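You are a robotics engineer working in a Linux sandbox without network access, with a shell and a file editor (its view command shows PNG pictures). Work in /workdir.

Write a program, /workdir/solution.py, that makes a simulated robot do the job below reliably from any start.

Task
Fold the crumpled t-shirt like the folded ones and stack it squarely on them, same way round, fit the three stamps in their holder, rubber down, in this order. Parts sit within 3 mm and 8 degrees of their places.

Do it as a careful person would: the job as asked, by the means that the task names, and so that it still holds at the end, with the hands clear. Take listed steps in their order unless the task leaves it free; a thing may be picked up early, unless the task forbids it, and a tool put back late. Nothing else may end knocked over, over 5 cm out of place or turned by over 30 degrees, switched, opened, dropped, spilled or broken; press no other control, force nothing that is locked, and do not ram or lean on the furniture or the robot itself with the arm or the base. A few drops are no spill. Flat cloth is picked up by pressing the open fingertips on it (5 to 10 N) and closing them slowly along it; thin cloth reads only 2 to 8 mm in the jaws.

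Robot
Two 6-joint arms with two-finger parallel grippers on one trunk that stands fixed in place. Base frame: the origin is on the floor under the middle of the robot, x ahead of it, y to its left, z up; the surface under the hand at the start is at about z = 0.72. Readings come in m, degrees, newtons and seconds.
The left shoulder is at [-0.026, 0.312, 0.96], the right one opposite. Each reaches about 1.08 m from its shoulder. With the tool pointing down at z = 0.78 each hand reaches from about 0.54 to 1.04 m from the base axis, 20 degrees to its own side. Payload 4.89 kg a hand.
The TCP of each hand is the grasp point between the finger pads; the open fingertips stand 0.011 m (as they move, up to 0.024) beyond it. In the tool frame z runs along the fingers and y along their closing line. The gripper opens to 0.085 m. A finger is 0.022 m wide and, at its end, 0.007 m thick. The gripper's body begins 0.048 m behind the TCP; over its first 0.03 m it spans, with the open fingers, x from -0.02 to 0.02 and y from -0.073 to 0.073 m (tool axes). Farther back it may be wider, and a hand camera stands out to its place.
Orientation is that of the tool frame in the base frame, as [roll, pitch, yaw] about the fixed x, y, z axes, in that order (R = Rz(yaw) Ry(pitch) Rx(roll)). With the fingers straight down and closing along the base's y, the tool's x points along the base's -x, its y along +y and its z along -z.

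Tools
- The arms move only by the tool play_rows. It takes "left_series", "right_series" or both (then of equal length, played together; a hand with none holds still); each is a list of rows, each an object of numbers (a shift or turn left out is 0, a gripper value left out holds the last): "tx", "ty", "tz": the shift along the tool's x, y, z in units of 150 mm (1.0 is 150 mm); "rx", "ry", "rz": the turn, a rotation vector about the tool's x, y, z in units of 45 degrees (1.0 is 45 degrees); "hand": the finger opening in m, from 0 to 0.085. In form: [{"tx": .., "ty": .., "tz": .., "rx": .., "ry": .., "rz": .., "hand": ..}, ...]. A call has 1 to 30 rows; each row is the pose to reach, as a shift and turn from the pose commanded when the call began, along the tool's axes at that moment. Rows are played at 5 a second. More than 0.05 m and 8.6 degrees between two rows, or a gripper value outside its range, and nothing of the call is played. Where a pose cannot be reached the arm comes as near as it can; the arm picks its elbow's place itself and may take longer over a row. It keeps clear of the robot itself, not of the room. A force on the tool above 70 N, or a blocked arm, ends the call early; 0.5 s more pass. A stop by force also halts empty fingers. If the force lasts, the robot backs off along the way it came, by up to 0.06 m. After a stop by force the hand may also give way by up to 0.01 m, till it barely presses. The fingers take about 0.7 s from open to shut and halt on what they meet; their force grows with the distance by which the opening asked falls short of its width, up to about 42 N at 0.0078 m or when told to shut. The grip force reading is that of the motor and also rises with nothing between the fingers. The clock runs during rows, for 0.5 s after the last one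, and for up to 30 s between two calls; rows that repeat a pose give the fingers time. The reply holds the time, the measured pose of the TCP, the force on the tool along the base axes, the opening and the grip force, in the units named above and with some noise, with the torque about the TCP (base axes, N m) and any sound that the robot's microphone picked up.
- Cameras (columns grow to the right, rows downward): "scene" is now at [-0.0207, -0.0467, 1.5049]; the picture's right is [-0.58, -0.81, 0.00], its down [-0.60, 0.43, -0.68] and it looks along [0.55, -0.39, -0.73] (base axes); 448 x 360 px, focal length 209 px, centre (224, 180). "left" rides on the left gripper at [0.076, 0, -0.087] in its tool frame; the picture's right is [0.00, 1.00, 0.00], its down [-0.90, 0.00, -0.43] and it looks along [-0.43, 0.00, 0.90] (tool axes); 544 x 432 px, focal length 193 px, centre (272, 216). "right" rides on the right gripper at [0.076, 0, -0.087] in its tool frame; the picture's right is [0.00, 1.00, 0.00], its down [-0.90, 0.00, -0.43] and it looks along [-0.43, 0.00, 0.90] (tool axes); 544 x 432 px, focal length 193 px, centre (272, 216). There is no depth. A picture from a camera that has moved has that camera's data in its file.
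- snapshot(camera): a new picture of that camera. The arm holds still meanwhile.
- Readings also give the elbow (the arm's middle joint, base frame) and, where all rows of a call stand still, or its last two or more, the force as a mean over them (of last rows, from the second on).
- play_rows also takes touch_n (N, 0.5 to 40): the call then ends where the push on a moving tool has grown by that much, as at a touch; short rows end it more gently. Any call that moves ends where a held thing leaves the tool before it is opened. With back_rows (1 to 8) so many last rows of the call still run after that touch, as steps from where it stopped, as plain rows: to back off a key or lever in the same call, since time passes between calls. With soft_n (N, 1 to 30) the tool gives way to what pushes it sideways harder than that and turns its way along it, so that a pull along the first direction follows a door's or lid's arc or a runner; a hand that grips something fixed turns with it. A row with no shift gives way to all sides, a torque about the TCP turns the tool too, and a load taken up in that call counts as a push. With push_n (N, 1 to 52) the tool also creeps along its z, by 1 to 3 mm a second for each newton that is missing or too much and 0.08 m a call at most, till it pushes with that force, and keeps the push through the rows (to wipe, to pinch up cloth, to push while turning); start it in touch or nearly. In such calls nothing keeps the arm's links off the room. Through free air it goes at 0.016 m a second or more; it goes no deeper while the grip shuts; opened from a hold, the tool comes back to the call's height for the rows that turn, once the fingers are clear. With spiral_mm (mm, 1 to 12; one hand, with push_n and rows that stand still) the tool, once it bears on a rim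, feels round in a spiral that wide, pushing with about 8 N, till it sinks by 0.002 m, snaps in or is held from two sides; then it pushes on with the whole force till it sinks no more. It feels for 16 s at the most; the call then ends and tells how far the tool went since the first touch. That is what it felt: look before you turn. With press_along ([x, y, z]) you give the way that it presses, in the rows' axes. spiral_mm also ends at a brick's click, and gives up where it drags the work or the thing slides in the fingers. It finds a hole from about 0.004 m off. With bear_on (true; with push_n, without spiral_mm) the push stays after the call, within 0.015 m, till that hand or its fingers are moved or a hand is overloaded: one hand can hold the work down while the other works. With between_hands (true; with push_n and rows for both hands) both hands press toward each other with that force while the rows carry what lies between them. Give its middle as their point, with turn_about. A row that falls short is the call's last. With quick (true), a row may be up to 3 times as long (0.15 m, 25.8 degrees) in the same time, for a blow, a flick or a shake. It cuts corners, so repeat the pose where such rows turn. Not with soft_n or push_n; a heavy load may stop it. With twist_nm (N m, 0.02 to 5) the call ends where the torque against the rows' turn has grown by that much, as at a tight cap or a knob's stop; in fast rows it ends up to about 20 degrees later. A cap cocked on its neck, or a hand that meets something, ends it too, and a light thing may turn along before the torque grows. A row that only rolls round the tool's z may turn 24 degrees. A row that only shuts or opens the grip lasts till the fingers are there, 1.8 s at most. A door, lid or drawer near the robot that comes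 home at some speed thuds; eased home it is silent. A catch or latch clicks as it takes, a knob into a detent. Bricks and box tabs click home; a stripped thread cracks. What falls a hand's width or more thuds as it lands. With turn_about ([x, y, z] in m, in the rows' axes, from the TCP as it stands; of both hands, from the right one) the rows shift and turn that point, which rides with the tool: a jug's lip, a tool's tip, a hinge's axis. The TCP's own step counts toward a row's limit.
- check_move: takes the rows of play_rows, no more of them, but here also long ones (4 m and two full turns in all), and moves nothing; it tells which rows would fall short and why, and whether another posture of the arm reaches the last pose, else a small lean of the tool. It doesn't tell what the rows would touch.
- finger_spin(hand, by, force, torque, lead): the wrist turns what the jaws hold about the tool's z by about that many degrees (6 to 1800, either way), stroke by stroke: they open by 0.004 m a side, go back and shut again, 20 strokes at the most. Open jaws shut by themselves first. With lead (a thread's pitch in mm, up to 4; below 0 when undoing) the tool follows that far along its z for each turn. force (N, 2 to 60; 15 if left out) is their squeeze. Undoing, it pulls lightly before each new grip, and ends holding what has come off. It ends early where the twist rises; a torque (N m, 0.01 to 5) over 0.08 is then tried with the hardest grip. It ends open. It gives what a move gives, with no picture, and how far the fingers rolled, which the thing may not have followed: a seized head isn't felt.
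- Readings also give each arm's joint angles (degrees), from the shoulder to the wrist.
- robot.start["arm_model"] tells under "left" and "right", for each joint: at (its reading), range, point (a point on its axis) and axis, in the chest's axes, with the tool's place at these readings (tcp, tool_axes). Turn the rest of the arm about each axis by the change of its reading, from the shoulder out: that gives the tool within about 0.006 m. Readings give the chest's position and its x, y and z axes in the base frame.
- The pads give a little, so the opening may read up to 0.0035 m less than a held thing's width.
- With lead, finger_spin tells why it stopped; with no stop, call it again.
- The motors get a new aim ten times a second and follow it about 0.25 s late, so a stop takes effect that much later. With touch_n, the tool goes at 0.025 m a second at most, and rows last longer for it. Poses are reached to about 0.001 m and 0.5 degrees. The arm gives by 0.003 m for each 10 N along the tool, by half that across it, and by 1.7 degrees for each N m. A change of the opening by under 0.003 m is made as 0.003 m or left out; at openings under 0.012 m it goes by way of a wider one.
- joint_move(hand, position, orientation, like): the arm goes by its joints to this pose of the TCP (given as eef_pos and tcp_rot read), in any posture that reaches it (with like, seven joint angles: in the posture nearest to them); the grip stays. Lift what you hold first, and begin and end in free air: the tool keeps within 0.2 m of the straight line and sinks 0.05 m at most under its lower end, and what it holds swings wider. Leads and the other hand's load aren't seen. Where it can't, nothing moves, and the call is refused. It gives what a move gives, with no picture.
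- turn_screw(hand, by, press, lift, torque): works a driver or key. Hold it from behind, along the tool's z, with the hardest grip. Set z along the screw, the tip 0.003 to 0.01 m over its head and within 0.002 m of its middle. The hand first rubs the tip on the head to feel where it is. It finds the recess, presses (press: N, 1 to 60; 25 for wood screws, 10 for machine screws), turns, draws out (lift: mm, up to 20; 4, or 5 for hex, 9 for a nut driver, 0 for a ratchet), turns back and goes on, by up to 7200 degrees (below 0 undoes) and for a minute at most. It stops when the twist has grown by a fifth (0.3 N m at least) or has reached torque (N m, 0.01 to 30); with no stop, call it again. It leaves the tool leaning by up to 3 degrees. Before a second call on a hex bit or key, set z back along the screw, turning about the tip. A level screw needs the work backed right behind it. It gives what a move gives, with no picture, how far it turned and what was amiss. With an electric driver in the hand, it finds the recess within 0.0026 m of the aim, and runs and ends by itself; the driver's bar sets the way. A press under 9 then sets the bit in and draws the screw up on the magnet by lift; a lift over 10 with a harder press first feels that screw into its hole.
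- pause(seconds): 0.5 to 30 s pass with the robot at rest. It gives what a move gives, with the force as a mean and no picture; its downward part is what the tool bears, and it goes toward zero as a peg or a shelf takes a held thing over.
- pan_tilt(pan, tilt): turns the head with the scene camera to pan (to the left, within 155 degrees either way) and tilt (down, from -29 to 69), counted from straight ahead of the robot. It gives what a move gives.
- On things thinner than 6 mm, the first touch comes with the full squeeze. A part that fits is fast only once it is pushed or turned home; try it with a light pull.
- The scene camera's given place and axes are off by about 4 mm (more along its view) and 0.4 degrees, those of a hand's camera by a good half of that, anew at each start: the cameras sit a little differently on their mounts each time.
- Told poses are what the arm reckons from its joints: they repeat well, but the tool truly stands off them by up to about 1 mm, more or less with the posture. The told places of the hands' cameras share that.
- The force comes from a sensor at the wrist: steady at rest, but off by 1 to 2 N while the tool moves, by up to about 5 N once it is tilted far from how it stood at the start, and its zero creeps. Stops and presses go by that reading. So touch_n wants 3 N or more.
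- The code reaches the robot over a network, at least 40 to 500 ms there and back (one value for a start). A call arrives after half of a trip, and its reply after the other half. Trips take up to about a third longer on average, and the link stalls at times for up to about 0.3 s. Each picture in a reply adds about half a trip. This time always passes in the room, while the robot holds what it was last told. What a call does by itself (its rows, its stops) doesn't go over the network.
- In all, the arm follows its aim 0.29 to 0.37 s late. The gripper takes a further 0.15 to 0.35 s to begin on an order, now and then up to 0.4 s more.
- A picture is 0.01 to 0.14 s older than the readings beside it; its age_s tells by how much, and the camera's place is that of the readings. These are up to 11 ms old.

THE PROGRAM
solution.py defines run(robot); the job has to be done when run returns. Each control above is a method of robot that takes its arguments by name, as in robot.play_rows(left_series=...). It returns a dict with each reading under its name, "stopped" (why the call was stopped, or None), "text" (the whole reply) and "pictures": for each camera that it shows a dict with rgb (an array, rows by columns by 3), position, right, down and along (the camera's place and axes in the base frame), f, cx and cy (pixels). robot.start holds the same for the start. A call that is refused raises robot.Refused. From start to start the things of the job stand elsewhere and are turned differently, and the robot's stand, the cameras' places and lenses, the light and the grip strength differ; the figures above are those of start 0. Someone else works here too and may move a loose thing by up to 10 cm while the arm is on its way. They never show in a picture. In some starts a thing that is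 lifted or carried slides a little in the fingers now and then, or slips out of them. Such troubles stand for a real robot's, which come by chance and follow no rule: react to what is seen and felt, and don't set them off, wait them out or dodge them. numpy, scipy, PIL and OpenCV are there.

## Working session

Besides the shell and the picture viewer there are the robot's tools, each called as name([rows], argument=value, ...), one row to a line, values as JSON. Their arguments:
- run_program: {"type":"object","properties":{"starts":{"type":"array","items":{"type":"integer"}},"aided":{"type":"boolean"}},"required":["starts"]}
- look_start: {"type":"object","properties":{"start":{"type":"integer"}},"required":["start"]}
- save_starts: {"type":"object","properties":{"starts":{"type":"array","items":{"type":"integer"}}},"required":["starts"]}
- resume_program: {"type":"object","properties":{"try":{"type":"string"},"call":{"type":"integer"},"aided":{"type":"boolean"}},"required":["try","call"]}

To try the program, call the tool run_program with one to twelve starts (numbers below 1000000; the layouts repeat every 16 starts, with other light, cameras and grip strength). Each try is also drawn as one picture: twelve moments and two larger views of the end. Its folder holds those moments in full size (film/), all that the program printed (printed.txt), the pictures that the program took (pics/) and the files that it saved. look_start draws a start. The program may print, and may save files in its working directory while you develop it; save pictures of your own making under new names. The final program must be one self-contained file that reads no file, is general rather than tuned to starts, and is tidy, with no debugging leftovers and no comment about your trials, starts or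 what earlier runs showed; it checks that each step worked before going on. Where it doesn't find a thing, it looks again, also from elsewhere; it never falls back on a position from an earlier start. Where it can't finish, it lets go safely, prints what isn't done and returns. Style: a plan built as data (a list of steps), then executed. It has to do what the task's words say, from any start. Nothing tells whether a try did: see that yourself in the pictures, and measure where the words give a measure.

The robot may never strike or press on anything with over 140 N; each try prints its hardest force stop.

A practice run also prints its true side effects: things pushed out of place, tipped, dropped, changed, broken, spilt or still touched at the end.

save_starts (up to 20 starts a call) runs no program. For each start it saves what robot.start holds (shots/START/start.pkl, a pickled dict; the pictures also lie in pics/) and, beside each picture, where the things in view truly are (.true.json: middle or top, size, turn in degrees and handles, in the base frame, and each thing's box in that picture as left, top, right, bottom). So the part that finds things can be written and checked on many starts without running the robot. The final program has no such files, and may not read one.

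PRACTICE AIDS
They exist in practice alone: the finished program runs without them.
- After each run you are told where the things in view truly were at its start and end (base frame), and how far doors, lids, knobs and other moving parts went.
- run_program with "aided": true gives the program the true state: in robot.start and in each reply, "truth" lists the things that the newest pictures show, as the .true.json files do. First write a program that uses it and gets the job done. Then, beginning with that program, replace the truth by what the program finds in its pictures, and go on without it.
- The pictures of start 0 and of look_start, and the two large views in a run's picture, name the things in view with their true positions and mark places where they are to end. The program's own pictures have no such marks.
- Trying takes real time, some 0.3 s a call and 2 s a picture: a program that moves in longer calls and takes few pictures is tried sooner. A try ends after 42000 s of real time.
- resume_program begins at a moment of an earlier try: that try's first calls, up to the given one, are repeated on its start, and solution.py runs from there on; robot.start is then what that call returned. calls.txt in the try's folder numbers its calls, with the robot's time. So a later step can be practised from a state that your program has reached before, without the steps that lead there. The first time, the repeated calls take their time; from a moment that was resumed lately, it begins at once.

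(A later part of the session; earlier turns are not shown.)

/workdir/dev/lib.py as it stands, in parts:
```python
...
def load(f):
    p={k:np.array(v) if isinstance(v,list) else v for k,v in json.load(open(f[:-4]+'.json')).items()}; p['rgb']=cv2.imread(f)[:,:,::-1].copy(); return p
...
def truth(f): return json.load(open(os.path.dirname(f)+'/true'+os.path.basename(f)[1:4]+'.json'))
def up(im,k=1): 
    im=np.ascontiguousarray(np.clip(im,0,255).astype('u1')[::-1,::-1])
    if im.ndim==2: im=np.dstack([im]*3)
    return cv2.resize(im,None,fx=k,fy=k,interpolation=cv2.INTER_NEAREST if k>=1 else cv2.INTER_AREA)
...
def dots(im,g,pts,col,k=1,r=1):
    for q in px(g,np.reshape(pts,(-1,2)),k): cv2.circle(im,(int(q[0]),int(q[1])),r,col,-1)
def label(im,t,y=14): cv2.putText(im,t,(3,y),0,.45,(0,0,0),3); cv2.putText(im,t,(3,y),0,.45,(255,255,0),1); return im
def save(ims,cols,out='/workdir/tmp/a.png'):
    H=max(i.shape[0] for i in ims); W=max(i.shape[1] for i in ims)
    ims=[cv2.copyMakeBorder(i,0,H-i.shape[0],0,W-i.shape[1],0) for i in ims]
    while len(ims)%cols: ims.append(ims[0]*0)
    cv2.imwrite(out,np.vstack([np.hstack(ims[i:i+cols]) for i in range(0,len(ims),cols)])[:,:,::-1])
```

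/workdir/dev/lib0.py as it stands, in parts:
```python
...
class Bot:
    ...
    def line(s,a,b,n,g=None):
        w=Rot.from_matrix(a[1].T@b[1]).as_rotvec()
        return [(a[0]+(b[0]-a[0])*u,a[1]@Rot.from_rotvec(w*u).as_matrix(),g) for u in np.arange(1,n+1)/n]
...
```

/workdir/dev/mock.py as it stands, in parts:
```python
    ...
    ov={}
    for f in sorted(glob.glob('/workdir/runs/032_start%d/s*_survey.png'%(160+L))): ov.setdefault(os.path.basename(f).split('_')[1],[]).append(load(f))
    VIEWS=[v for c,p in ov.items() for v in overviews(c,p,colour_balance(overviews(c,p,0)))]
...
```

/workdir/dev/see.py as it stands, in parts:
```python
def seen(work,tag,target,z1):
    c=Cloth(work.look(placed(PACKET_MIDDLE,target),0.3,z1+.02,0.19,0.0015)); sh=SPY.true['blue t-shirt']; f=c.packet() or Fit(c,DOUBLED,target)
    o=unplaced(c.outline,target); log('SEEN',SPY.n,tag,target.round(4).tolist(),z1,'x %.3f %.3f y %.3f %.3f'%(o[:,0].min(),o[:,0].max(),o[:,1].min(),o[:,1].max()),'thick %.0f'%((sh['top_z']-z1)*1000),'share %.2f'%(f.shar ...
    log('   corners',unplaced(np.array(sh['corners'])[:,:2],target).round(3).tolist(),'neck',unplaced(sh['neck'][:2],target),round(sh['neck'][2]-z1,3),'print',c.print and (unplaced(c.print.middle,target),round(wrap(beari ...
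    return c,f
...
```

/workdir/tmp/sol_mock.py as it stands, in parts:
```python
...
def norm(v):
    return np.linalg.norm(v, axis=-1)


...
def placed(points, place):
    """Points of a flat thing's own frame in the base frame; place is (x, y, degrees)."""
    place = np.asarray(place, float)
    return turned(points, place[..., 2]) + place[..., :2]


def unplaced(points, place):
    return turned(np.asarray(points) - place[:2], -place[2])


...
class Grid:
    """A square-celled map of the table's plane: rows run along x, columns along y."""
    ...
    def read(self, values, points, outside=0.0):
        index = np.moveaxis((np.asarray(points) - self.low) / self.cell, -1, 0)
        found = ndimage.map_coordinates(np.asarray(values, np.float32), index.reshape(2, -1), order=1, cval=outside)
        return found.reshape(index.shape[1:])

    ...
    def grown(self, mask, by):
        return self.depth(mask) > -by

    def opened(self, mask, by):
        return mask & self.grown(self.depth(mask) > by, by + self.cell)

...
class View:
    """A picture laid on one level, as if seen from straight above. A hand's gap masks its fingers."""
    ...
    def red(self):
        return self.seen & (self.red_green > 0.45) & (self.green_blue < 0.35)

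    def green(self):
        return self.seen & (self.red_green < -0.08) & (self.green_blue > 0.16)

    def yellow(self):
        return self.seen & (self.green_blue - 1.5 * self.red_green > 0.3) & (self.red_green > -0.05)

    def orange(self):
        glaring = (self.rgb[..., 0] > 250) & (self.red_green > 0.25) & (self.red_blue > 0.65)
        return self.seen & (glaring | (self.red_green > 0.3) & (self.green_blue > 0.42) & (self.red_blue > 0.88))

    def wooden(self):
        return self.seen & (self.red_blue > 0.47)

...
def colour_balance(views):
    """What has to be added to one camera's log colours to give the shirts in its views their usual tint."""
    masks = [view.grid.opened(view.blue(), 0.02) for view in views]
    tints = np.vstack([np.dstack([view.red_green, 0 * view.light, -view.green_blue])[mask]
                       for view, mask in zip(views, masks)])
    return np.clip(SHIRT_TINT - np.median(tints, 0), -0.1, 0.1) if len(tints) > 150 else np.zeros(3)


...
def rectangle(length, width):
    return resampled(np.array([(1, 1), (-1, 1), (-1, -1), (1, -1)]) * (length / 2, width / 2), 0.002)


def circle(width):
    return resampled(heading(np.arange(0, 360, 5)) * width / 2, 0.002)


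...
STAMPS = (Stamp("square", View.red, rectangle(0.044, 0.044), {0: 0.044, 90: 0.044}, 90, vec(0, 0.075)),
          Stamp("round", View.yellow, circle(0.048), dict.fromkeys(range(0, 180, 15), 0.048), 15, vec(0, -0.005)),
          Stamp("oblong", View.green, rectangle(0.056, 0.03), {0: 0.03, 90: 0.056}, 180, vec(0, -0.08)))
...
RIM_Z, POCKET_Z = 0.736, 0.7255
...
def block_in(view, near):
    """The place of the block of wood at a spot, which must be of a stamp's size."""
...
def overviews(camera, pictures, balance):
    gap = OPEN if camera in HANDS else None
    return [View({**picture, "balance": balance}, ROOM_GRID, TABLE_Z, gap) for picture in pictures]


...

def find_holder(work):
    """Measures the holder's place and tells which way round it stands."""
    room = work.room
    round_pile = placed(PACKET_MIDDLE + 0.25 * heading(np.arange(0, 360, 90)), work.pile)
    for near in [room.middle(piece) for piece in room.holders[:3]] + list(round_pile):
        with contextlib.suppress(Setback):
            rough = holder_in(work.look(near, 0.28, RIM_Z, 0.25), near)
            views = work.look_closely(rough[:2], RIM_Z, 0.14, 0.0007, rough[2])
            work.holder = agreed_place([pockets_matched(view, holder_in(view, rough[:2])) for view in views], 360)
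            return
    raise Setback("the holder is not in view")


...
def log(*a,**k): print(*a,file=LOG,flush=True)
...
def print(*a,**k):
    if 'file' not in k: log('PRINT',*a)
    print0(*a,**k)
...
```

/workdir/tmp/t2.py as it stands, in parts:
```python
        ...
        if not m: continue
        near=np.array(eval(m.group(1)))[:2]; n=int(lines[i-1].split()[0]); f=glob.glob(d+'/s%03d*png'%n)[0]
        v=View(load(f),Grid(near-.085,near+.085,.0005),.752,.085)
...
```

```bash
cd /workdir && grep -E 'lowest_path|carry' runs/033_start182/log.txt | sed -n '13,18p' | cut -c1-250; for s in 181 191 186; do echo "=== $s"; grep -E 'PRINT|find_tipped tipped_place|tipping_way|touch_down|set_down|grip_stamp (left|right)=1 |Error|out of reach' runs/033_start$s/log.txt | sed 's/real [0-9]* //; s/cpu.*//; s/from \[\[.*//' | cut -c1-240; done; grep -c . runs/033_start186/log.txt; awk '/real/{for(i=1;i<NF;i++) if($i=="real") s+=$(i+1)} END{print s/60}' runs/033_start186/log.txt; ls -l --time-style=full-iso runs/033*/film.png | cut -c30-
```

```text
160 carry left=11 real 11 t 309.8  l [0.5383, 0.3886, 0.7788] F[0.5, 0.0, -0.6] g0.048/27.3
  # stamp_track lowest_path [0.684 0.273] [0.517 0.417] [0.5   0.612] 0.767 {'square': [array([0.684, 0.271])], 'round': [array([0.534, 0.39 ])], 'oblong': [array([0.587, 0.336])]} cpu 0.0
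176 carry left=18 real 17 t 344.1  l [0.4853, 0.6283, 0.7696] F[4.4, 1.1, -1.4] g0.044/27.4
  # stamp_track lowest_path [0.494 0.619] [0.349 0.53 ] [0.604 0.14 ] 0.747 {'square': [array([0.5  , 0.612])], 'round': [array([0.534, 0.39 ])], 'oblong': [array([0.587, 0.336])]} cpu 0.0
199 carry left=22 real 22 t 387.5  l [0.6187, 0.1255, 0.7662] F[-0.6, 1.3, -0.2] g0.0437/26.9
  # stamp_track lowest_path [0.626 0.117] [0.446 0.431] [0.516 0.644] 0.747 {'square': [array([0.604, 0.14 ])], 'round': [array([0.606, 0.325])], 'oblong': [array([0.588, 0.338])]} cpu 0.0
=== 181
  # lay tipping_way 0.057 {'right': [[0.57, -0.21, 0.76, 69.31, 0.0, 0.0], [0.66, -0.21, 0.76, 84.31, -6.55, -65.67]]} 
32 grip_stamp right=1 t 73.6  r [0.5757, -0.2097, 0.7558] F[0.0, 0.3, 1.0] g0.0559/19.6
34 touch_down right=10 touch=5 t 79.7  r [0.657, -0.213, 0.7573] F[2.2, 1.9, 0.5] g0.0559/19.4
  # find_tipped tipped_place [  0.655  -0.231 -90.   ] near [ 0.653 -0.215] true [[0.655, -0.231, 0.745], 91.0, 68] 
  # stand_up tipping_way 0.059 {'right': [[0.66, -0.23, 0.77, -90.0, 0.0, 0.0], [0.52, -0.4, 0.75, -30.0, -55.43, 32.0]]} 
55 grip_stamp right=1 t 122.5  r [0.6555, -0.2313, 0.7722] F[0.1, 0.0, 0.6] g0.0559/19.5
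57 touch_down right=10 touch=5 t 128.6 STOP 9 (right hand): touch r [0.5233, -0.3966, 0.7481] F[-0.7, 0.2, 0.3] g0.0559/19.5
PRINT fit 0: the oblong stamp is not where it was seen
77 grip_stamp right=1 t 163.8  r [0.551, -0.3438, 0.7591] F[0.1, -0.2, 0.7] g0.0299/19.4
79 touch_down right=10 touch=5 t 168.6 STOP 8 (right hand): touch r [0.6559, -0.2299, 0.7679] F[1.4, 0.9, -1.1] g0.0299/19.0
80 set_down right=2 push_=12 spira=7 t 185.2 STOP 2 (right hand): it sank and bears again, or is held from two sides r [0.6578, -0.2281, 0.7628] F[-0.3, -1.4, 0.3] g0.0299/19.6
83 touch_down right=8 touch=8 t 193.4 STOP 8 (right hand): touch r [0.6548, -0.2309, 0.7818] F[0.3, -0.1, 1.5] g0.0/12.5
  # lay tipping_way 0.059 {'right': [[0.57, -0.06, 0.76, 90.01, 0.0, 0.0], [0.55, -0.36, 0.75, -44.99, -51.62, 51.61]]} 
94 grip_stamp right=1 t 216.6  r [0.5743, -0.0634, 0.7565] F[0.7, 0.3, 0.7] g0.0481/19.4
96 touch_down right=10 touch=5 t 223.4 STOP 9 (right hand): touch r [0.5463, -0.3624, 0.7534] F[-1.1, 0.1, 0.8] g0.0481/18.8
  # find_tipped tipped_place [  0.542  -0.349 135.   ] near [ 0.527 -0.342] true [[0.539, -0.354, 0.744], 58.0, 88] 
  # stand_up tipping_way 0.020 {'right': [[0.54, -0.35, 0.76, 135.0, 0.0, 0.0], [0.75, 0.12, 0.75, 135.0, 45.25, -45.25]]} 
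123 grip_stamp right=1 t 272.7  r [0.5423, -0.3485, 0.7571] F[-0.1, 0.0, 0.4] g0.0481/19.4
125 touch_down right=9 touch=5 t 280.1 STOP 9 (right hand): touch r [0.7509, 0.121, 0.7479] F[1.0, 1.8, 0.6] g0.0481/19.2
      ["right hand out of reach, approached as far as the arm can: row 2 (row 2: the arm would meet the robot's body; short by 0.022 m and 0.0 degrees)"]
      ["right hand out of reach, approached as far as the arm can: row 1 (row 1: the arm would meet the robot's body; short by 0.038 m and 1.0 degrees)"]
      ["right hand out of reach, approached as far as the arm can: row 1 (row 1: the arm would meet the robot's body; short by 0.037 m and 1.0 degrees)"]
      ["right hand out of reach, approached as far as the arm can: row 1 (row 1: the arm would meet the robot's body; short by 0.037 m and 1.0 degrees)"]
      ["right hand out of reach, approached as far as the arm can: row 1 (row 1: the arm would meet the robot's body; short by 0.037 m and 1.0 degrees)"]
      ["right hand out of reach, approached as far as the arm can: row 1 (row 1: the arm would meet the robot's body; short by 0.038 m and 1.0 degrees)"]
      ["right hand out of reach, approached as far as the arm can: row 1 (row 1: the arm would meet the robot's body; short by 0.037 m and 0.0 degrees)"]
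      ["right hand out of reach, approached as far as the arm can: row 1 (row 1: the arm would meet the robot's body; short by 0.036 m and 0.0 degrees)"]
      ["right hand out of reach, approached as far as the arm can: row 1 (row 1: the arm would meet the robot's body; short by 0.035 m and 0.0 degrees)"]
      ["right hand out of reach, approached as far as the arm can: row 1 (row 1: the arm would meet the robot's body; short by 0.037 m and 1.0 degrees)"]
      ["right hand out of reach, approached as far as the arm can: row 1 (row 1: the arm would meet the robot's body; short by 0.038 m and 1.0 degrees)"]
      ["right hand out of reach, approached as far as the arm can: row 1 (row 1: the arm would meet the robot's body; short by 0.038 m and 1.0 degrees)"]
      ["right hand out of reach, approached as far as the arm can: row 1 (row 1: the arm would meet the robot's body; short by 0.037 m and 0.0 degrees)"]
      ["right hand out of reach, approached as far as the arm can: row 1 (row 1: the arm would meet the robot's body; short by 0.008 m and 0.0 degrees)"]
      ["right hand out of reach, approached as far as the arm can: row 1 (row 1: the arm would meet the robot's body; short by 0.037 m and 1.0 degrees)"]
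PRINT fit 1: a move ended early (out of reach)
      ["right hand out of reach, approached as far as the arm can: row 1 (row 1: the arm would meet the robot's body; short by 0.038 m and 1.0 degrees)"]
      ["right hand out of reach, approached as far as the arm can: row 1 (row 1: the arm would meet the robot's body; short by 0.037 m and 1.0 degrees)"]
      ["right hand out of reach, approached as far as the arm can: row 1 (row 1: the arm would meet the robot's body; short by 0.037 m and 1.0 degrees)"]
      ["right hand out of reach, approached as far as the arm can: row 1 (row 1: the arm would meet the robot's body; short by 0.037 m and 1.0 degrees)"]
      ["right hand out of reach, approached as far as the arm can: row 1 (row 1: the arm would meet the robot's body; short by 0.038 m and 1.0 degrees)"]
      ["right hand out of reach, approached as far as the arm can: row 1 (row 1: the arm would meet the robot's body; short by 0.037 m and 1.0 degrees)"]
      ["right hand out of reach, approached as far as the arm can: row 1 (row 1: the arm would meet the robot's body; short by 0.037 m and 1.0 degrees)"]
      ["right hand out of reach, approached as far as the arm can: row 1 (row 1: the arm would meet the robot's body; short by 0.038 m and 1.0 degrees)"]
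172 grip_stamp left=1 t 381.1  l [0.7555, 0.1199, 0.7562] F[0.0, -0.6, 0.3] g0.0481/19.6
174 touch_down left=10 touch=5 t 387.1 STOP 10 (left hand): touch l [0.6553, -0.1554, 0.7622] F[0.0, -0.5, 1.0] g0.0481/19.2
177 touch_down left=8 touch=8 t 395.8 STOP 8 (left hand): touch l [0.6554, -0.1558, 0.7823] F[0.0, -0.5, 1.2] g0.0/12.5
  # lay tipping_way 0.056 {'right': [[0.67, -0.33, 0.76, 60.82, 0.0, 0.0], [0.55, -0.36, 0.75, -44.18, -52.36, 50.87]]} 
188 grip_stamp right=1 t 422.4  r [0.6744, -0.3259, 0.7573] F[-0.3, -0.5, 0.5] g0.0439/19.3
190 touch_down right=10 touch=5 t 428.4 STOP 10 (right hand): touch r [0.547, -0.3628, 0.7502] F[-1.5, 0.8, 1.2] g0.0439/18.4
  # find_tipped tipped_place [  0.54   -0.354 135.   ] near [ 0.541 -0.308] true [[0.539, -0.355, 0.742], -44.0, 90] 
  # stand_up tipping_way 0.037 {'right': [[0.54, -0.35, 0.76, 135.0, 0.0, 0.0], [0.66, -0.42, 0.75, -60.0, -32.0, 55.43]]} 
241 grip_stamp right=1 t 538.5  r [0.5394, -0.3546, 0.7576] F[-0.2, 0.3, 0.7] g0.0439/19.5
243 touch_down right=10 touch=5 t 546.7 STOP 9 (right hand): touch r [0.662, -0.4214, 0.75] F[-1.6, 0.2, 1.4] g0.0439/19.5
255 grip_stamp right=1 t 570.3  r [0.6546, -0.4056, 0.7581] F[-0.2, 0.0, 0.5] g0.0439/19.9
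257 touch_down right=10 touch=5 t 576.4 STOP 9 (right hand): touch r [0.6558, -0.0756, 0.764] F[0.1, 0.0, 1.9] g0.0439/20.1
260 touch_down right=8 touch=8 t 584.9 STOP 8 (right hand): touch r [0.6552, -0.0754, 0.7817] F[-0.2, -0.3, 1.9] g0.0/12.2
PRINT All steps are done.
=== 191
  # lay tipping_way -0.002 {'left': [[0.52, 0.53, 0.76, 193.31, 0.0, 0.0], [0.62, 0.54, 0.76, 58.31, -34.67, -56.16]]} 
32 grip_stamp left=1 t 74.2  l [0.5233, 0.5255, 0.7555] F[0.4, -0.5, 1.2] g0.0562/26.0
34 touch_down left=10 touch=5 t 80.6 STOP 9 (left hand): touch l [0.6152, 0.5349, 0.7646] F[3.3, -3.3, 1.2] g0.0562/26.8
  # find_tipped tipped_place [   0.61     0.527 -113.581] near [0.603 0.515] true [[0.608, 0.526, 0.751], 154.0, 90] 
  # stand_up tipping_way 0.028 {'left': [[0.61, 0.53, 0.77, -113.58, 0.0, 0.0], [0.67, 0.89, 0.75, 126.42, 38.0, -51.5]]} 
89 grip_stamp left=1 t 158.3  l [0.6106, 0.5275, 0.7721] F[0.2, -0.7, 0.5] g0.0562/27.5
91 touch_down left=10 touch=5 t 165.9 STOP 8 (left hand): touch l [0.6651, 0.8905, 0.7517] F[1.8, -1.5, 2.8] g0.0562/27.9
103 grip_stamp left=1 t 184.0  l [0.6698, 0.886, 0.7589] F[0.3, -0.3, 0.2] g0.0299/27.7
105 touch_down left=9 touch=5 t 189.5 STOP 8 (left hand): touch l [0.6058, 0.5204, 0.7648] F[0.6, -0.7, 2.1] g0.0299/27.7
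108 touch_down left=8 touch=8 t 196.9 STOP 7 (left hand): touch l [0.6058, 0.5201, 0.7816] F[0.3, -0.4, 0.3] g0.0/22.2
  # lay tipping_way 0.052 {'left': [[0.52, 0.71, 0.76, 90.01, 0.0, 0.0], [0.72, 0.83, 0.75, 135.01, 51.62, -51.61]]} 
119 grip_stamp left=1 t 213.8  l [0.5242, 0.7074, 0.7577] F[0.5, -0.6, 0.4] g0.0385/0.1
PRINT lay 1: the fingers do not hold the stamp squarely
  # lay tipping_way 0.049 {'left': [[0.52, 0.61, 0.76, 90.01, 0.0, 0.0], [0.72, 0.83, 0.75, 120.01, 36.51, -63.22]]} 
130 grip_stamp left=1 t 231.9  l [0.5185, 0.6092, 0.7574] F[0.3, 0.2, 1.2] g0.0479/26.5
132 touch_down left=9 touch=5 t 237.8 STOP 8 (left hand): touch l [0.7218, 0.8292, 0.7525] F[2.1, -1.2, 3.2] g0.0479/26.7
PRINT stand_up the round stamp is not in view
      ['left hand out of reach, approached as far as the arm can: row 5 (row 5: joint 3 at its end (1 is at the shoulder); short by 0.017 m and 4.0 degrees)']
      ['left hand out of reach, approached as far as the arm can: row 2 (row 2: joint 3 at its end (1 is at the shoulder); short by 0.012 m and 1.0 degrees)']
      ['left hand out of reach, approached as far as the arm can: row 1 (row 1: joint 3 at its end (1 is at the shoulder); short by 0.007 m and 5.0 degrees)']
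      ['left hand out of reach, approached as far as the arm can: row 1 (row 1: joint 3 at its end (1 is at the shoulder); short by 0.007 m and 2.0 degrees)']
PRINT fit 1: a move ended early (out of reach)
      ['left hand out of reach, approached as far as the arm can: row 5 (row 5: joint 3 at its end (1 is at the shoulder); short by 0.018 m and 4.0 degrees)']
      ['left hand out of reach, approached as far as the arm can: row 2 (row 2: joint 3 at its end (1 is at the shoulder); short by 0.012 m and 1.0 degrees)']
      ['left hand out of reach, approached as far as the arm can: row 1 (row 1: joint 3 at its end (1 is at the shoulder); short by 0.007 m and 5.0 degrees)']
      ['left hand out of reach, approached as far as the arm can: row 1 (row 1: joint 3 at its end (1 is at the shoulder); short by 0.006 m and 2.0 degrees)']
PRINT fit 1: a move ended early (out of reach)
      ['left hand out of reach, approached as far as the arm can: row 5 (row 5: joint 3 at its end (1 is at the shoulder); short by 0.018 m and 4.0 degrees)']
PRINT fit 1: the round stamp is not in view
  # lay tipping_way 0.034 {'left': [[0.59, 0.33, 0.76, 81.47, 0.0, 0.0], [0.72, 0.83, 0.75, 126.47, 43.4, -58.7]]} 
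260 grip_stamp left=1 t 436.1  l [0.5884, 0.3285, 0.7579] F[0.1, -0.7, 1.0] g0.0439/28.4
262 touch_down left=10 touch=5 t 443.7 STOP 10 (left hand): touch l [0.72, 0.8289, 0.7504] F[2.4, -1.0, 3.4] g0.0439/28.3
  # find_tipped tipped_place [  0.728   0.82  -53.13 ] near [0.734 0.803] true [[0.727, 0.82, 0.742], -144.0, 90] 
  # stand_up tipping_way 0.059 {'left': [[0.73, 0.82, 0.76, -53.13, 0.0, 0.0], [0.56, 0.37, 0.75, 81.87, -9.05, -63.36]]} 
283 grip_stamp left=1 t 482.0  l [0.7278, 0.819, 0.7584] F[0.3, -0.1, 1.1] g0.0439/27.4
285 touch_down left=10 touch=5 t 490.1 STOP 9 (left hand): touch l [0.5583, 0.3674, 0.75] F[3.5, -2.9, 2.0] g0.0439/27.8
297 grip_stamp left=1 t 510.4  l [0.5565, 0.3492, 0.7579] F[0.1, 0.2, 1.2] g0.0439/27.8
299 touch_down left=10 touch=5 t 515.9 STOP 9 (left hand): touch l [0.6053, 0.6743, 0.7639] F[1.1, -0.7, 2.2] g0.0439/27.3
302 touch_down left=8 touch=8 t 523.7 STOP 8 (left hand): touch l [0.6056, 0.6753, 0.7818] F[0.8, -0.2, 1.6] g0.0/21.4
PRINT Not done: fit 1
=== 186
  # lay tipping_way 0.039 {'left': [[0.47, 0.62, 0.76, 159.01, 0.0, 0.0], [0.7, 0.83, 0.75, 129.01, 41.54, -51.29]]} 
32 grip_stamp left=1 t 86.2  l [0.4657, 0.6151, 0.7554] F[0.0, 0.1, 1.0] g0.056/28.1
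34 touch_down left=10 touch=5 t 93.1 STOP 10 (left hand): touch l [0.7046, 0.8341, 0.7469] F[-0.6, 1.8, 2.1] g0.056/28.4
  # find_tipped tipped_place [  0.707   0.83  -51.17 ] near [0.711 0.805] true [[0.709, 0.829, 0.735], 148.0, 90] 
  # stand_up tipping_way 0.058 {'left': [[0.71, 0.83, 0.76, -51.17, 0.0, 0.0], [0.45, 0.42, 0.75, 68.83, -23.11, -59.68]]} 
55 grip_stamp left=1 t 136.3  l [0.7073, 0.8296, 0.7563] F[-0.7, 0.0, 0.7] g0.056/29.8
57 touch_down left=10 touch=5 t 143.9 STOP 9 (left hand): touch l [0.4495, 0.42, 0.7516] F[-3.6, -1.2, 3.9] g0.056/29.7
69 grip_stamp left=1 t 166.6  l [0.4471, 0.4135, 0.7594] F[-0.7, 0.0, 2.3] g0.0299/29.6
71 touch_down left=10 touch=5 t 172.0 STOP 9 (left hand): touch l [0.5551, 0.5703, 0.7655] F[-0.9, 0.4, 0.4] g0.0299/29.4
74 touch_down left=8 touch=8 t 180.1 STOP 7 (left hand): touch l [0.5558, 0.5707, 0.7819] F[0.2, -0.3, 0.6] g0.0/23.3
  # lay tipping_way 0.049 {'left': [[0.47, 0.74, 0.76, 90.01, 0.0, 0.0], [0.71, 0.84, 0.75, 120.01, 36.51, -63.21]]} 
85 grip_stamp left=1 t 203.3  l [0.4674, 0.7402, 0.7577] F[-1.1, -0.3, 0.7] g0.0481/29.7
87 touch_down left=9 touch=5 t 209.5 STOP 8 (left hand): touch l [0.7063, 0.8373, 0.7541] F[-1.7, 1.4, 1.9] g0.0481/29.8
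PRINT fit 1: the round stamp is not in view
PRINT fit 1: the round stamp is not in view
  # find_tipped tipped_place [  0.724   0.818 -55.901] near [0.721 0.802] true [[0.718, 0.82, 0.744], 24.0, 88] 
  # stand_up tipping_way 0.057 {'left': [[0.72, 0.82, 0.76, -55.9, 0.0, 0.0], [0.45, 0.42, 0.75, 64.1, -27.96, -57.57]]} 
248 grip_stamp left=1 t 503.6  l [0.7241, 0.8173, 0.7578] F[-0.5, -0.6, 0.6] g0.0487/30.4
250 touch_down left=9 touch=5 t 511.7 STOP 9 (left hand): touch l [0.4517, 0.4211, 0.7465] F[-3.8, -1.5, 4.1] g0.0481/28.6
262 grip_stamp left=1 t 535.1  l [0.4464, 0.4091, 0.758] F[-0.9, -0.5, 0.3] g0.0481/28.2
264 touch_down left=9 touch=5 t 540.8 STOP 8 (left hand): touch l [0.5555, 0.6454, 0.764] F[0.0, -1.1, -0.1] g0.0481/28.0
267 touch_down left=8 touch=8 t 549.5 STOP 8 (left hand): touch l [0.5547, 0.6452, 0.7817] F[-0.7, -0.1, 0.2] g0.0/26.8
  # lay tipping_way 0.012 {'left': [[0.61, 0.46, 0.76, 132.12, 0.0, 0.0], [0.71, 0.84, 0.75, 117.12, 33.27, -64.98]]} 
278 grip_stamp left=1 t 572.6  l [0.6077, 0.4627, 0.7581] F[-1.3, -0.9, 0.2] g0.0441/27.9
280 touch_down left=9 touch=5 t 580.1 STOP 9 (left hand): touch l [0.7063, 0.8389, 0.7505] F[-1.7, 0.6, 0.7] g0.0441/28.4
PRINT stand_up the square stamp is not in view
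PRINT fit 2: the square stamp is not in view
    if t-T0>CAP*60: raise RuntimeError('time cap')
RuntimeError: time cap
461
28.5167
949 1970-01-01 00:00:00.000000000 +0000 runs/033_start176/film.png
725 1970-01-01 00:00:00.000000000 +0000 runs/033_start177/film.png
132 1970-01-01 00:00:00.000000000 +0000 runs/033_start181/film.png
136 1970-01-01 00:00:00.000000000 +0000 runs/033_start182/film.png
496 1970-01-01 00:00:00.000000000 +0000 runs/033_start186/film.png
248 1970-01-01 00:00:00.000000000 +0000 runs/033_start191/film.png
```

```bash
cd /workdir && cat > tmp/t4.py <<'E'
exec(open('/workdir/dev/lib.py').read())
ims=[]
def show(f,st):
    p=load(f); near=p['position'][:2]; g=Grid(near-.07,near+.07,.001); v=View(p,g,.752,.085); k=1.5
    t=truth(f)[st.name+' stamp']
    a=up(v.rgb,k); b=up(np.dstack([g.opened(v.wooden()&~v.orange(),.005)*255,st.mark(v)*255,v.orange()*120]),k)
    try: pl=block_in(v,near); dots(a,g,placed(rectangle(.03,.05)[0],pl),(0,0,255),k)
    except Setback as e: pl=e
    print(f[-48:-30],t['centre'],t['yaw'],t['tilt'],pl)
    ims.extend([label(a,f.split('/')[-2][-3:]+' '+os.path.basename(f)[:4]),b])
R='/workdir/runs/033_start'
for n in (120,122,128,130,180,182,184): show(glob.glob(R+'176/s%d*png'%n)[0],STAMPS[1])
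for n in (397,401): show(glob.glob(R+'176/s%d*png'%n)[0],STAMPS[0])
fs=sorted(glob.glob(R+'186/s*tipped_place*png')); print([os.path.basename(f)[1:4] for f in fs])
for f in fs[7:12]: show(f,STAMPS[1])
for f in fs[-3:]: show(f,STAMPS[0])
fs=sorted(glob.glob(R+'191/s*tipped_place*png')); print([os.path.basename(f)[1:4] for f in fs])
for f in fs[-10:-7]: show(f,STAMPS[1])
save(ims,8)
E
python tmp/t4.py
```

```text
tart176/s120_right [0.659, -0.389, 0.744] 12.0 88 [ 0.6659 -0.3885  1.9749]
tart176/s122_right [0.659, -0.389, 0.744] 12.0 88 no stamp lies there
tart176/s128_right [0.659, -0.389, 0.744] 12.0 88 [ 0.6558 -0.2289 90.    ]
tart176/s130_right [0.659, -0.389, 0.744] 12.0 88 [ 0.6558 -0.2288 90.    ]
tart176/s180_right [0.659, -0.389, 0.744] 12.0 88 no stamp lies there
tart176/s182_right [0.659, -0.389, 0.744] 12.0 88 no stamp lies there
tart176/s184_right [0.659, -0.389, 0.744] 12.0 88 no stamp lies there
start176/s397_left [0.6, -0.111, 0.745] -95.0 34 no stamp lies there
start176/s401_left [0.6, -0.111, 0.745] -95.0 34 no stamp lies there
['039', '041', '043', '045', '047', '049', '051', '124', '126', '128', '136', '138', '174', '176', '178', '186', '188', '232', '234', '236', '238', '240', '242', '244', '285', '331', '373']
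start186/s124_left [0.718, 0.82, 0.744] 24.0 88 no stamp lies there
start186/s126_left [0.718, 0.82, 0.744] 24.0 88 no stamp lies there
start186/s128_left [0.718, 0.82, 0.744] 24.0 88 no stamp lies there
start186/s136_left [0.718, 0.82, 0.744] 24.0 88 no stamp lies there
start186/s138_left [0.718, 0.82, 0.744] 24.0 88 no stamp lies there
start186/s285_left [0.711, 0.829, 0.742] 88.0 90 no stamp lies there
start186/s331_left [0.711, 0.829, 0.742] 88.0 90 no stamp lies there
start186/s373_left [0.711, 0.829, 0.742] 88.0 90 no stamp lies there
['073', '075', '077', '079', '081', '083', '085', '137', '244', '267', '269', '271', '273', '275', '277', '279']
start191/s085_left [0.523, 0.706, 0.736] -83.0 0 no stamp lies there
start191/s137_left [0.732, 0.822, 0.744] 24.0 88 [  0.7302   0.8238 119.0546]
start191/s244_left [0.732, 0.822, 0.744] 24.0 88 [  0.7305   0.8238 118.6105]
```

View /workdir/tmp/a.png

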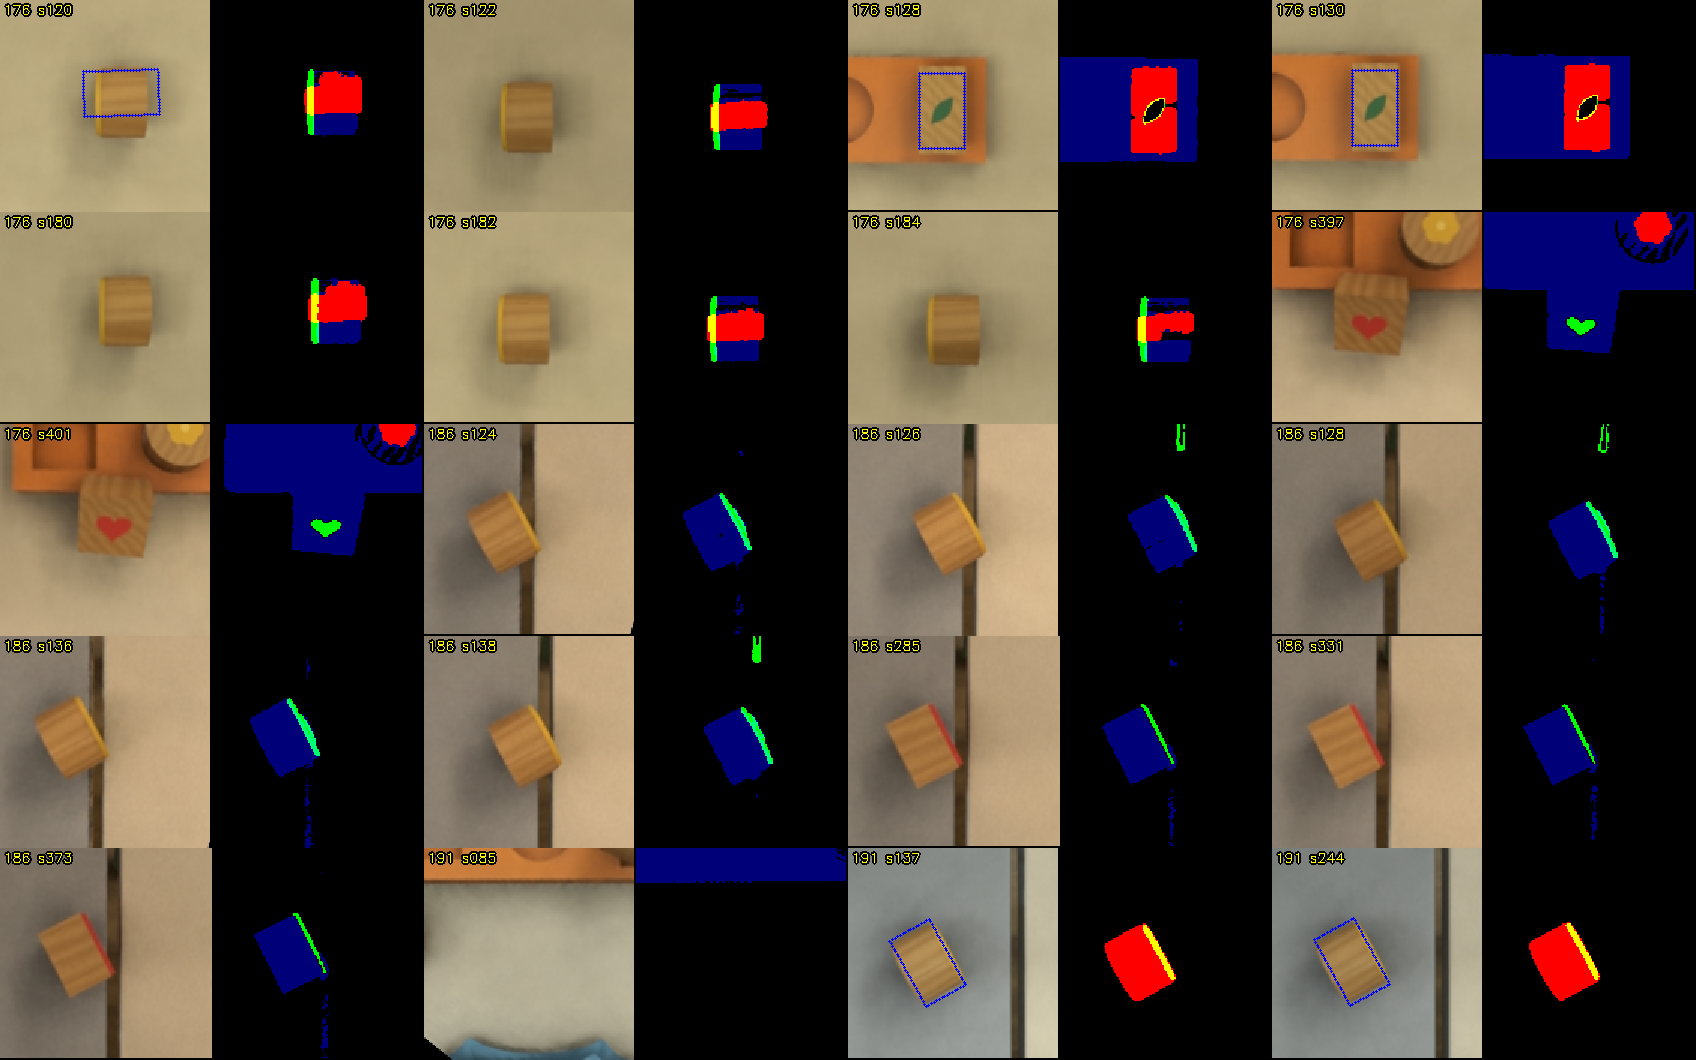

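```bash
cd /workdir && grep -B3 -m1 'joint 3' runs/033_start191/log.txt | cut -c1-220; cat > tmp/t5.py <<'E'
exec(open('/workdir/dev/lib.py').read())
import re
rows=[]
for d in sorted(glob.glob('/workdir/runs/03[0123]*')+glob.glob('/workdir/runs/02[789]*')):
    ov={}
    for f in sorted(glob.glob(d+'/s*_survey.png')):
        c=os.path.basename(f).split('_')[1]
        if c!='scene': ov.setdefault(c,[]).append(load(f))
    lines=open(d+'/log.txt').read().split('\n'); bal={}; seen=set()
    for i,l in enumerate(lines):
        m=re.search(r'(find_stamp|find_holder|tipped_place) agreed_place \[([^\]]*)\]',l)
        if not m: continue
        pl=np.array(eval(m.group(2))); n=int(lines[i-1].split()[0]); f=glob.glob(d+'/s%03d*png'%n)[0]; c=os.path.basename(f).split('_')[1]
        if m.group(1)=='find_holder': HOLD=pl
        if sum(k[:2]==(c,m.group(1)) for k in seen)>=2: continue
        seen.add((c,m.group(1),n))
        if c not in bal: bal[c]=colour_balance(overviews(c,ov[c],0))
        p=load(f); p['balance']=bal[c]; near=pl[:2]
        v=View(p,Grid(near-.05,near+.05,.001),.752,.085); r=norm(v.grid.points-near)
        col=lambda v,m:[float(np.median(a[m])) for a in (v.red_green,v.green_blue)]
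        if m.group(1)!='find_holder':
            marks=v.grid.grown((v.red()|v.green()|v.yellow())&(r<.018),.002)
            w=(r<(.014 if m.group(1)=='tipped_place' else .019))&~marks&(v.red_blue>.4)
            if w.sum()>20: rows.append((d[-12:],c,m.group(1)[-5:],*col(v,w)))
        v=View(p,Grid(HOLD[:2]-.12,HOLD[:2]+.12,.002),RIM_Z,.085); q=abs(unplaced(v.grid.points,HOLD)); h=v.seen&(q[...,0]<.035)&(q[...,0]>.029)&(q[...,1]<.1)
        if h.sum()>150: rows.append((d[-12:],c,'HOLD',*col(v,h)))
pickle.dump(rows,open('/workdir/tmp/cols.pkl','wb'))
im=np.full((800,900,3),255,np.uint8)
P=lambda a,b:(int(a*1000+50),int(800-b*800))
for t in np.arange(0,1,.1): cv2.line(im,P(t,0),P(t,1),(220,220,220)); cv2.line(im,P(0,t),P(1,t),(220,220,220)); cv2.putText(im,'%.1f'%t,P(t,.01),0,.4,(0,0,0)); cv2.putText(im,'%.1f'%t,P(-.04,t),0,.4,(0,0,0))
for d,c,k,a,b in rows: cv2.circle(im,P(a,b),3,{'HOLD':(0,120,255),'stamp':(0,120,0),'place':(255,0,0)}[k],-1)
cv2.polylines(im,[np.array([P(.3,1),P(.3,.58),P(.46,.42),P(.9,.42)])],False,(0,0,0))
cv2.imwrite('/workdir/tmp/a.png',im); print(len(rows))
E
timeout 280 python tmp/t5.py
```

```text
170 look left=11 right=11 real 9 t 292.5  l [0.8462, 0.7558, 0.9993] F[0.0, 0.8, 0.5] g0.085/0.2 r [0.02, -0.7699, 1.2007] F[-0.4, 0.6, 0.4] g0.0853/0.1
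171 snap left find_stamp-look 0.21 0.838
172 look_closely left=11 right=11 real 6 t 295.0  l [1.0719, 0.8174, 0.9579] F[-0.5, 0.0, 2.4] g0.085/0.1 r [0.0201, -0.7701, 1.1998] F[0.0, 0.1, 0.4] g0.0853/0.1
      ['left hand out of reach, approached as far as the arm can: row 5 (row 5: joint 3 at its end (1 is at the shoulder); short by 0.017 m and 4.0 degrees)']
256
```

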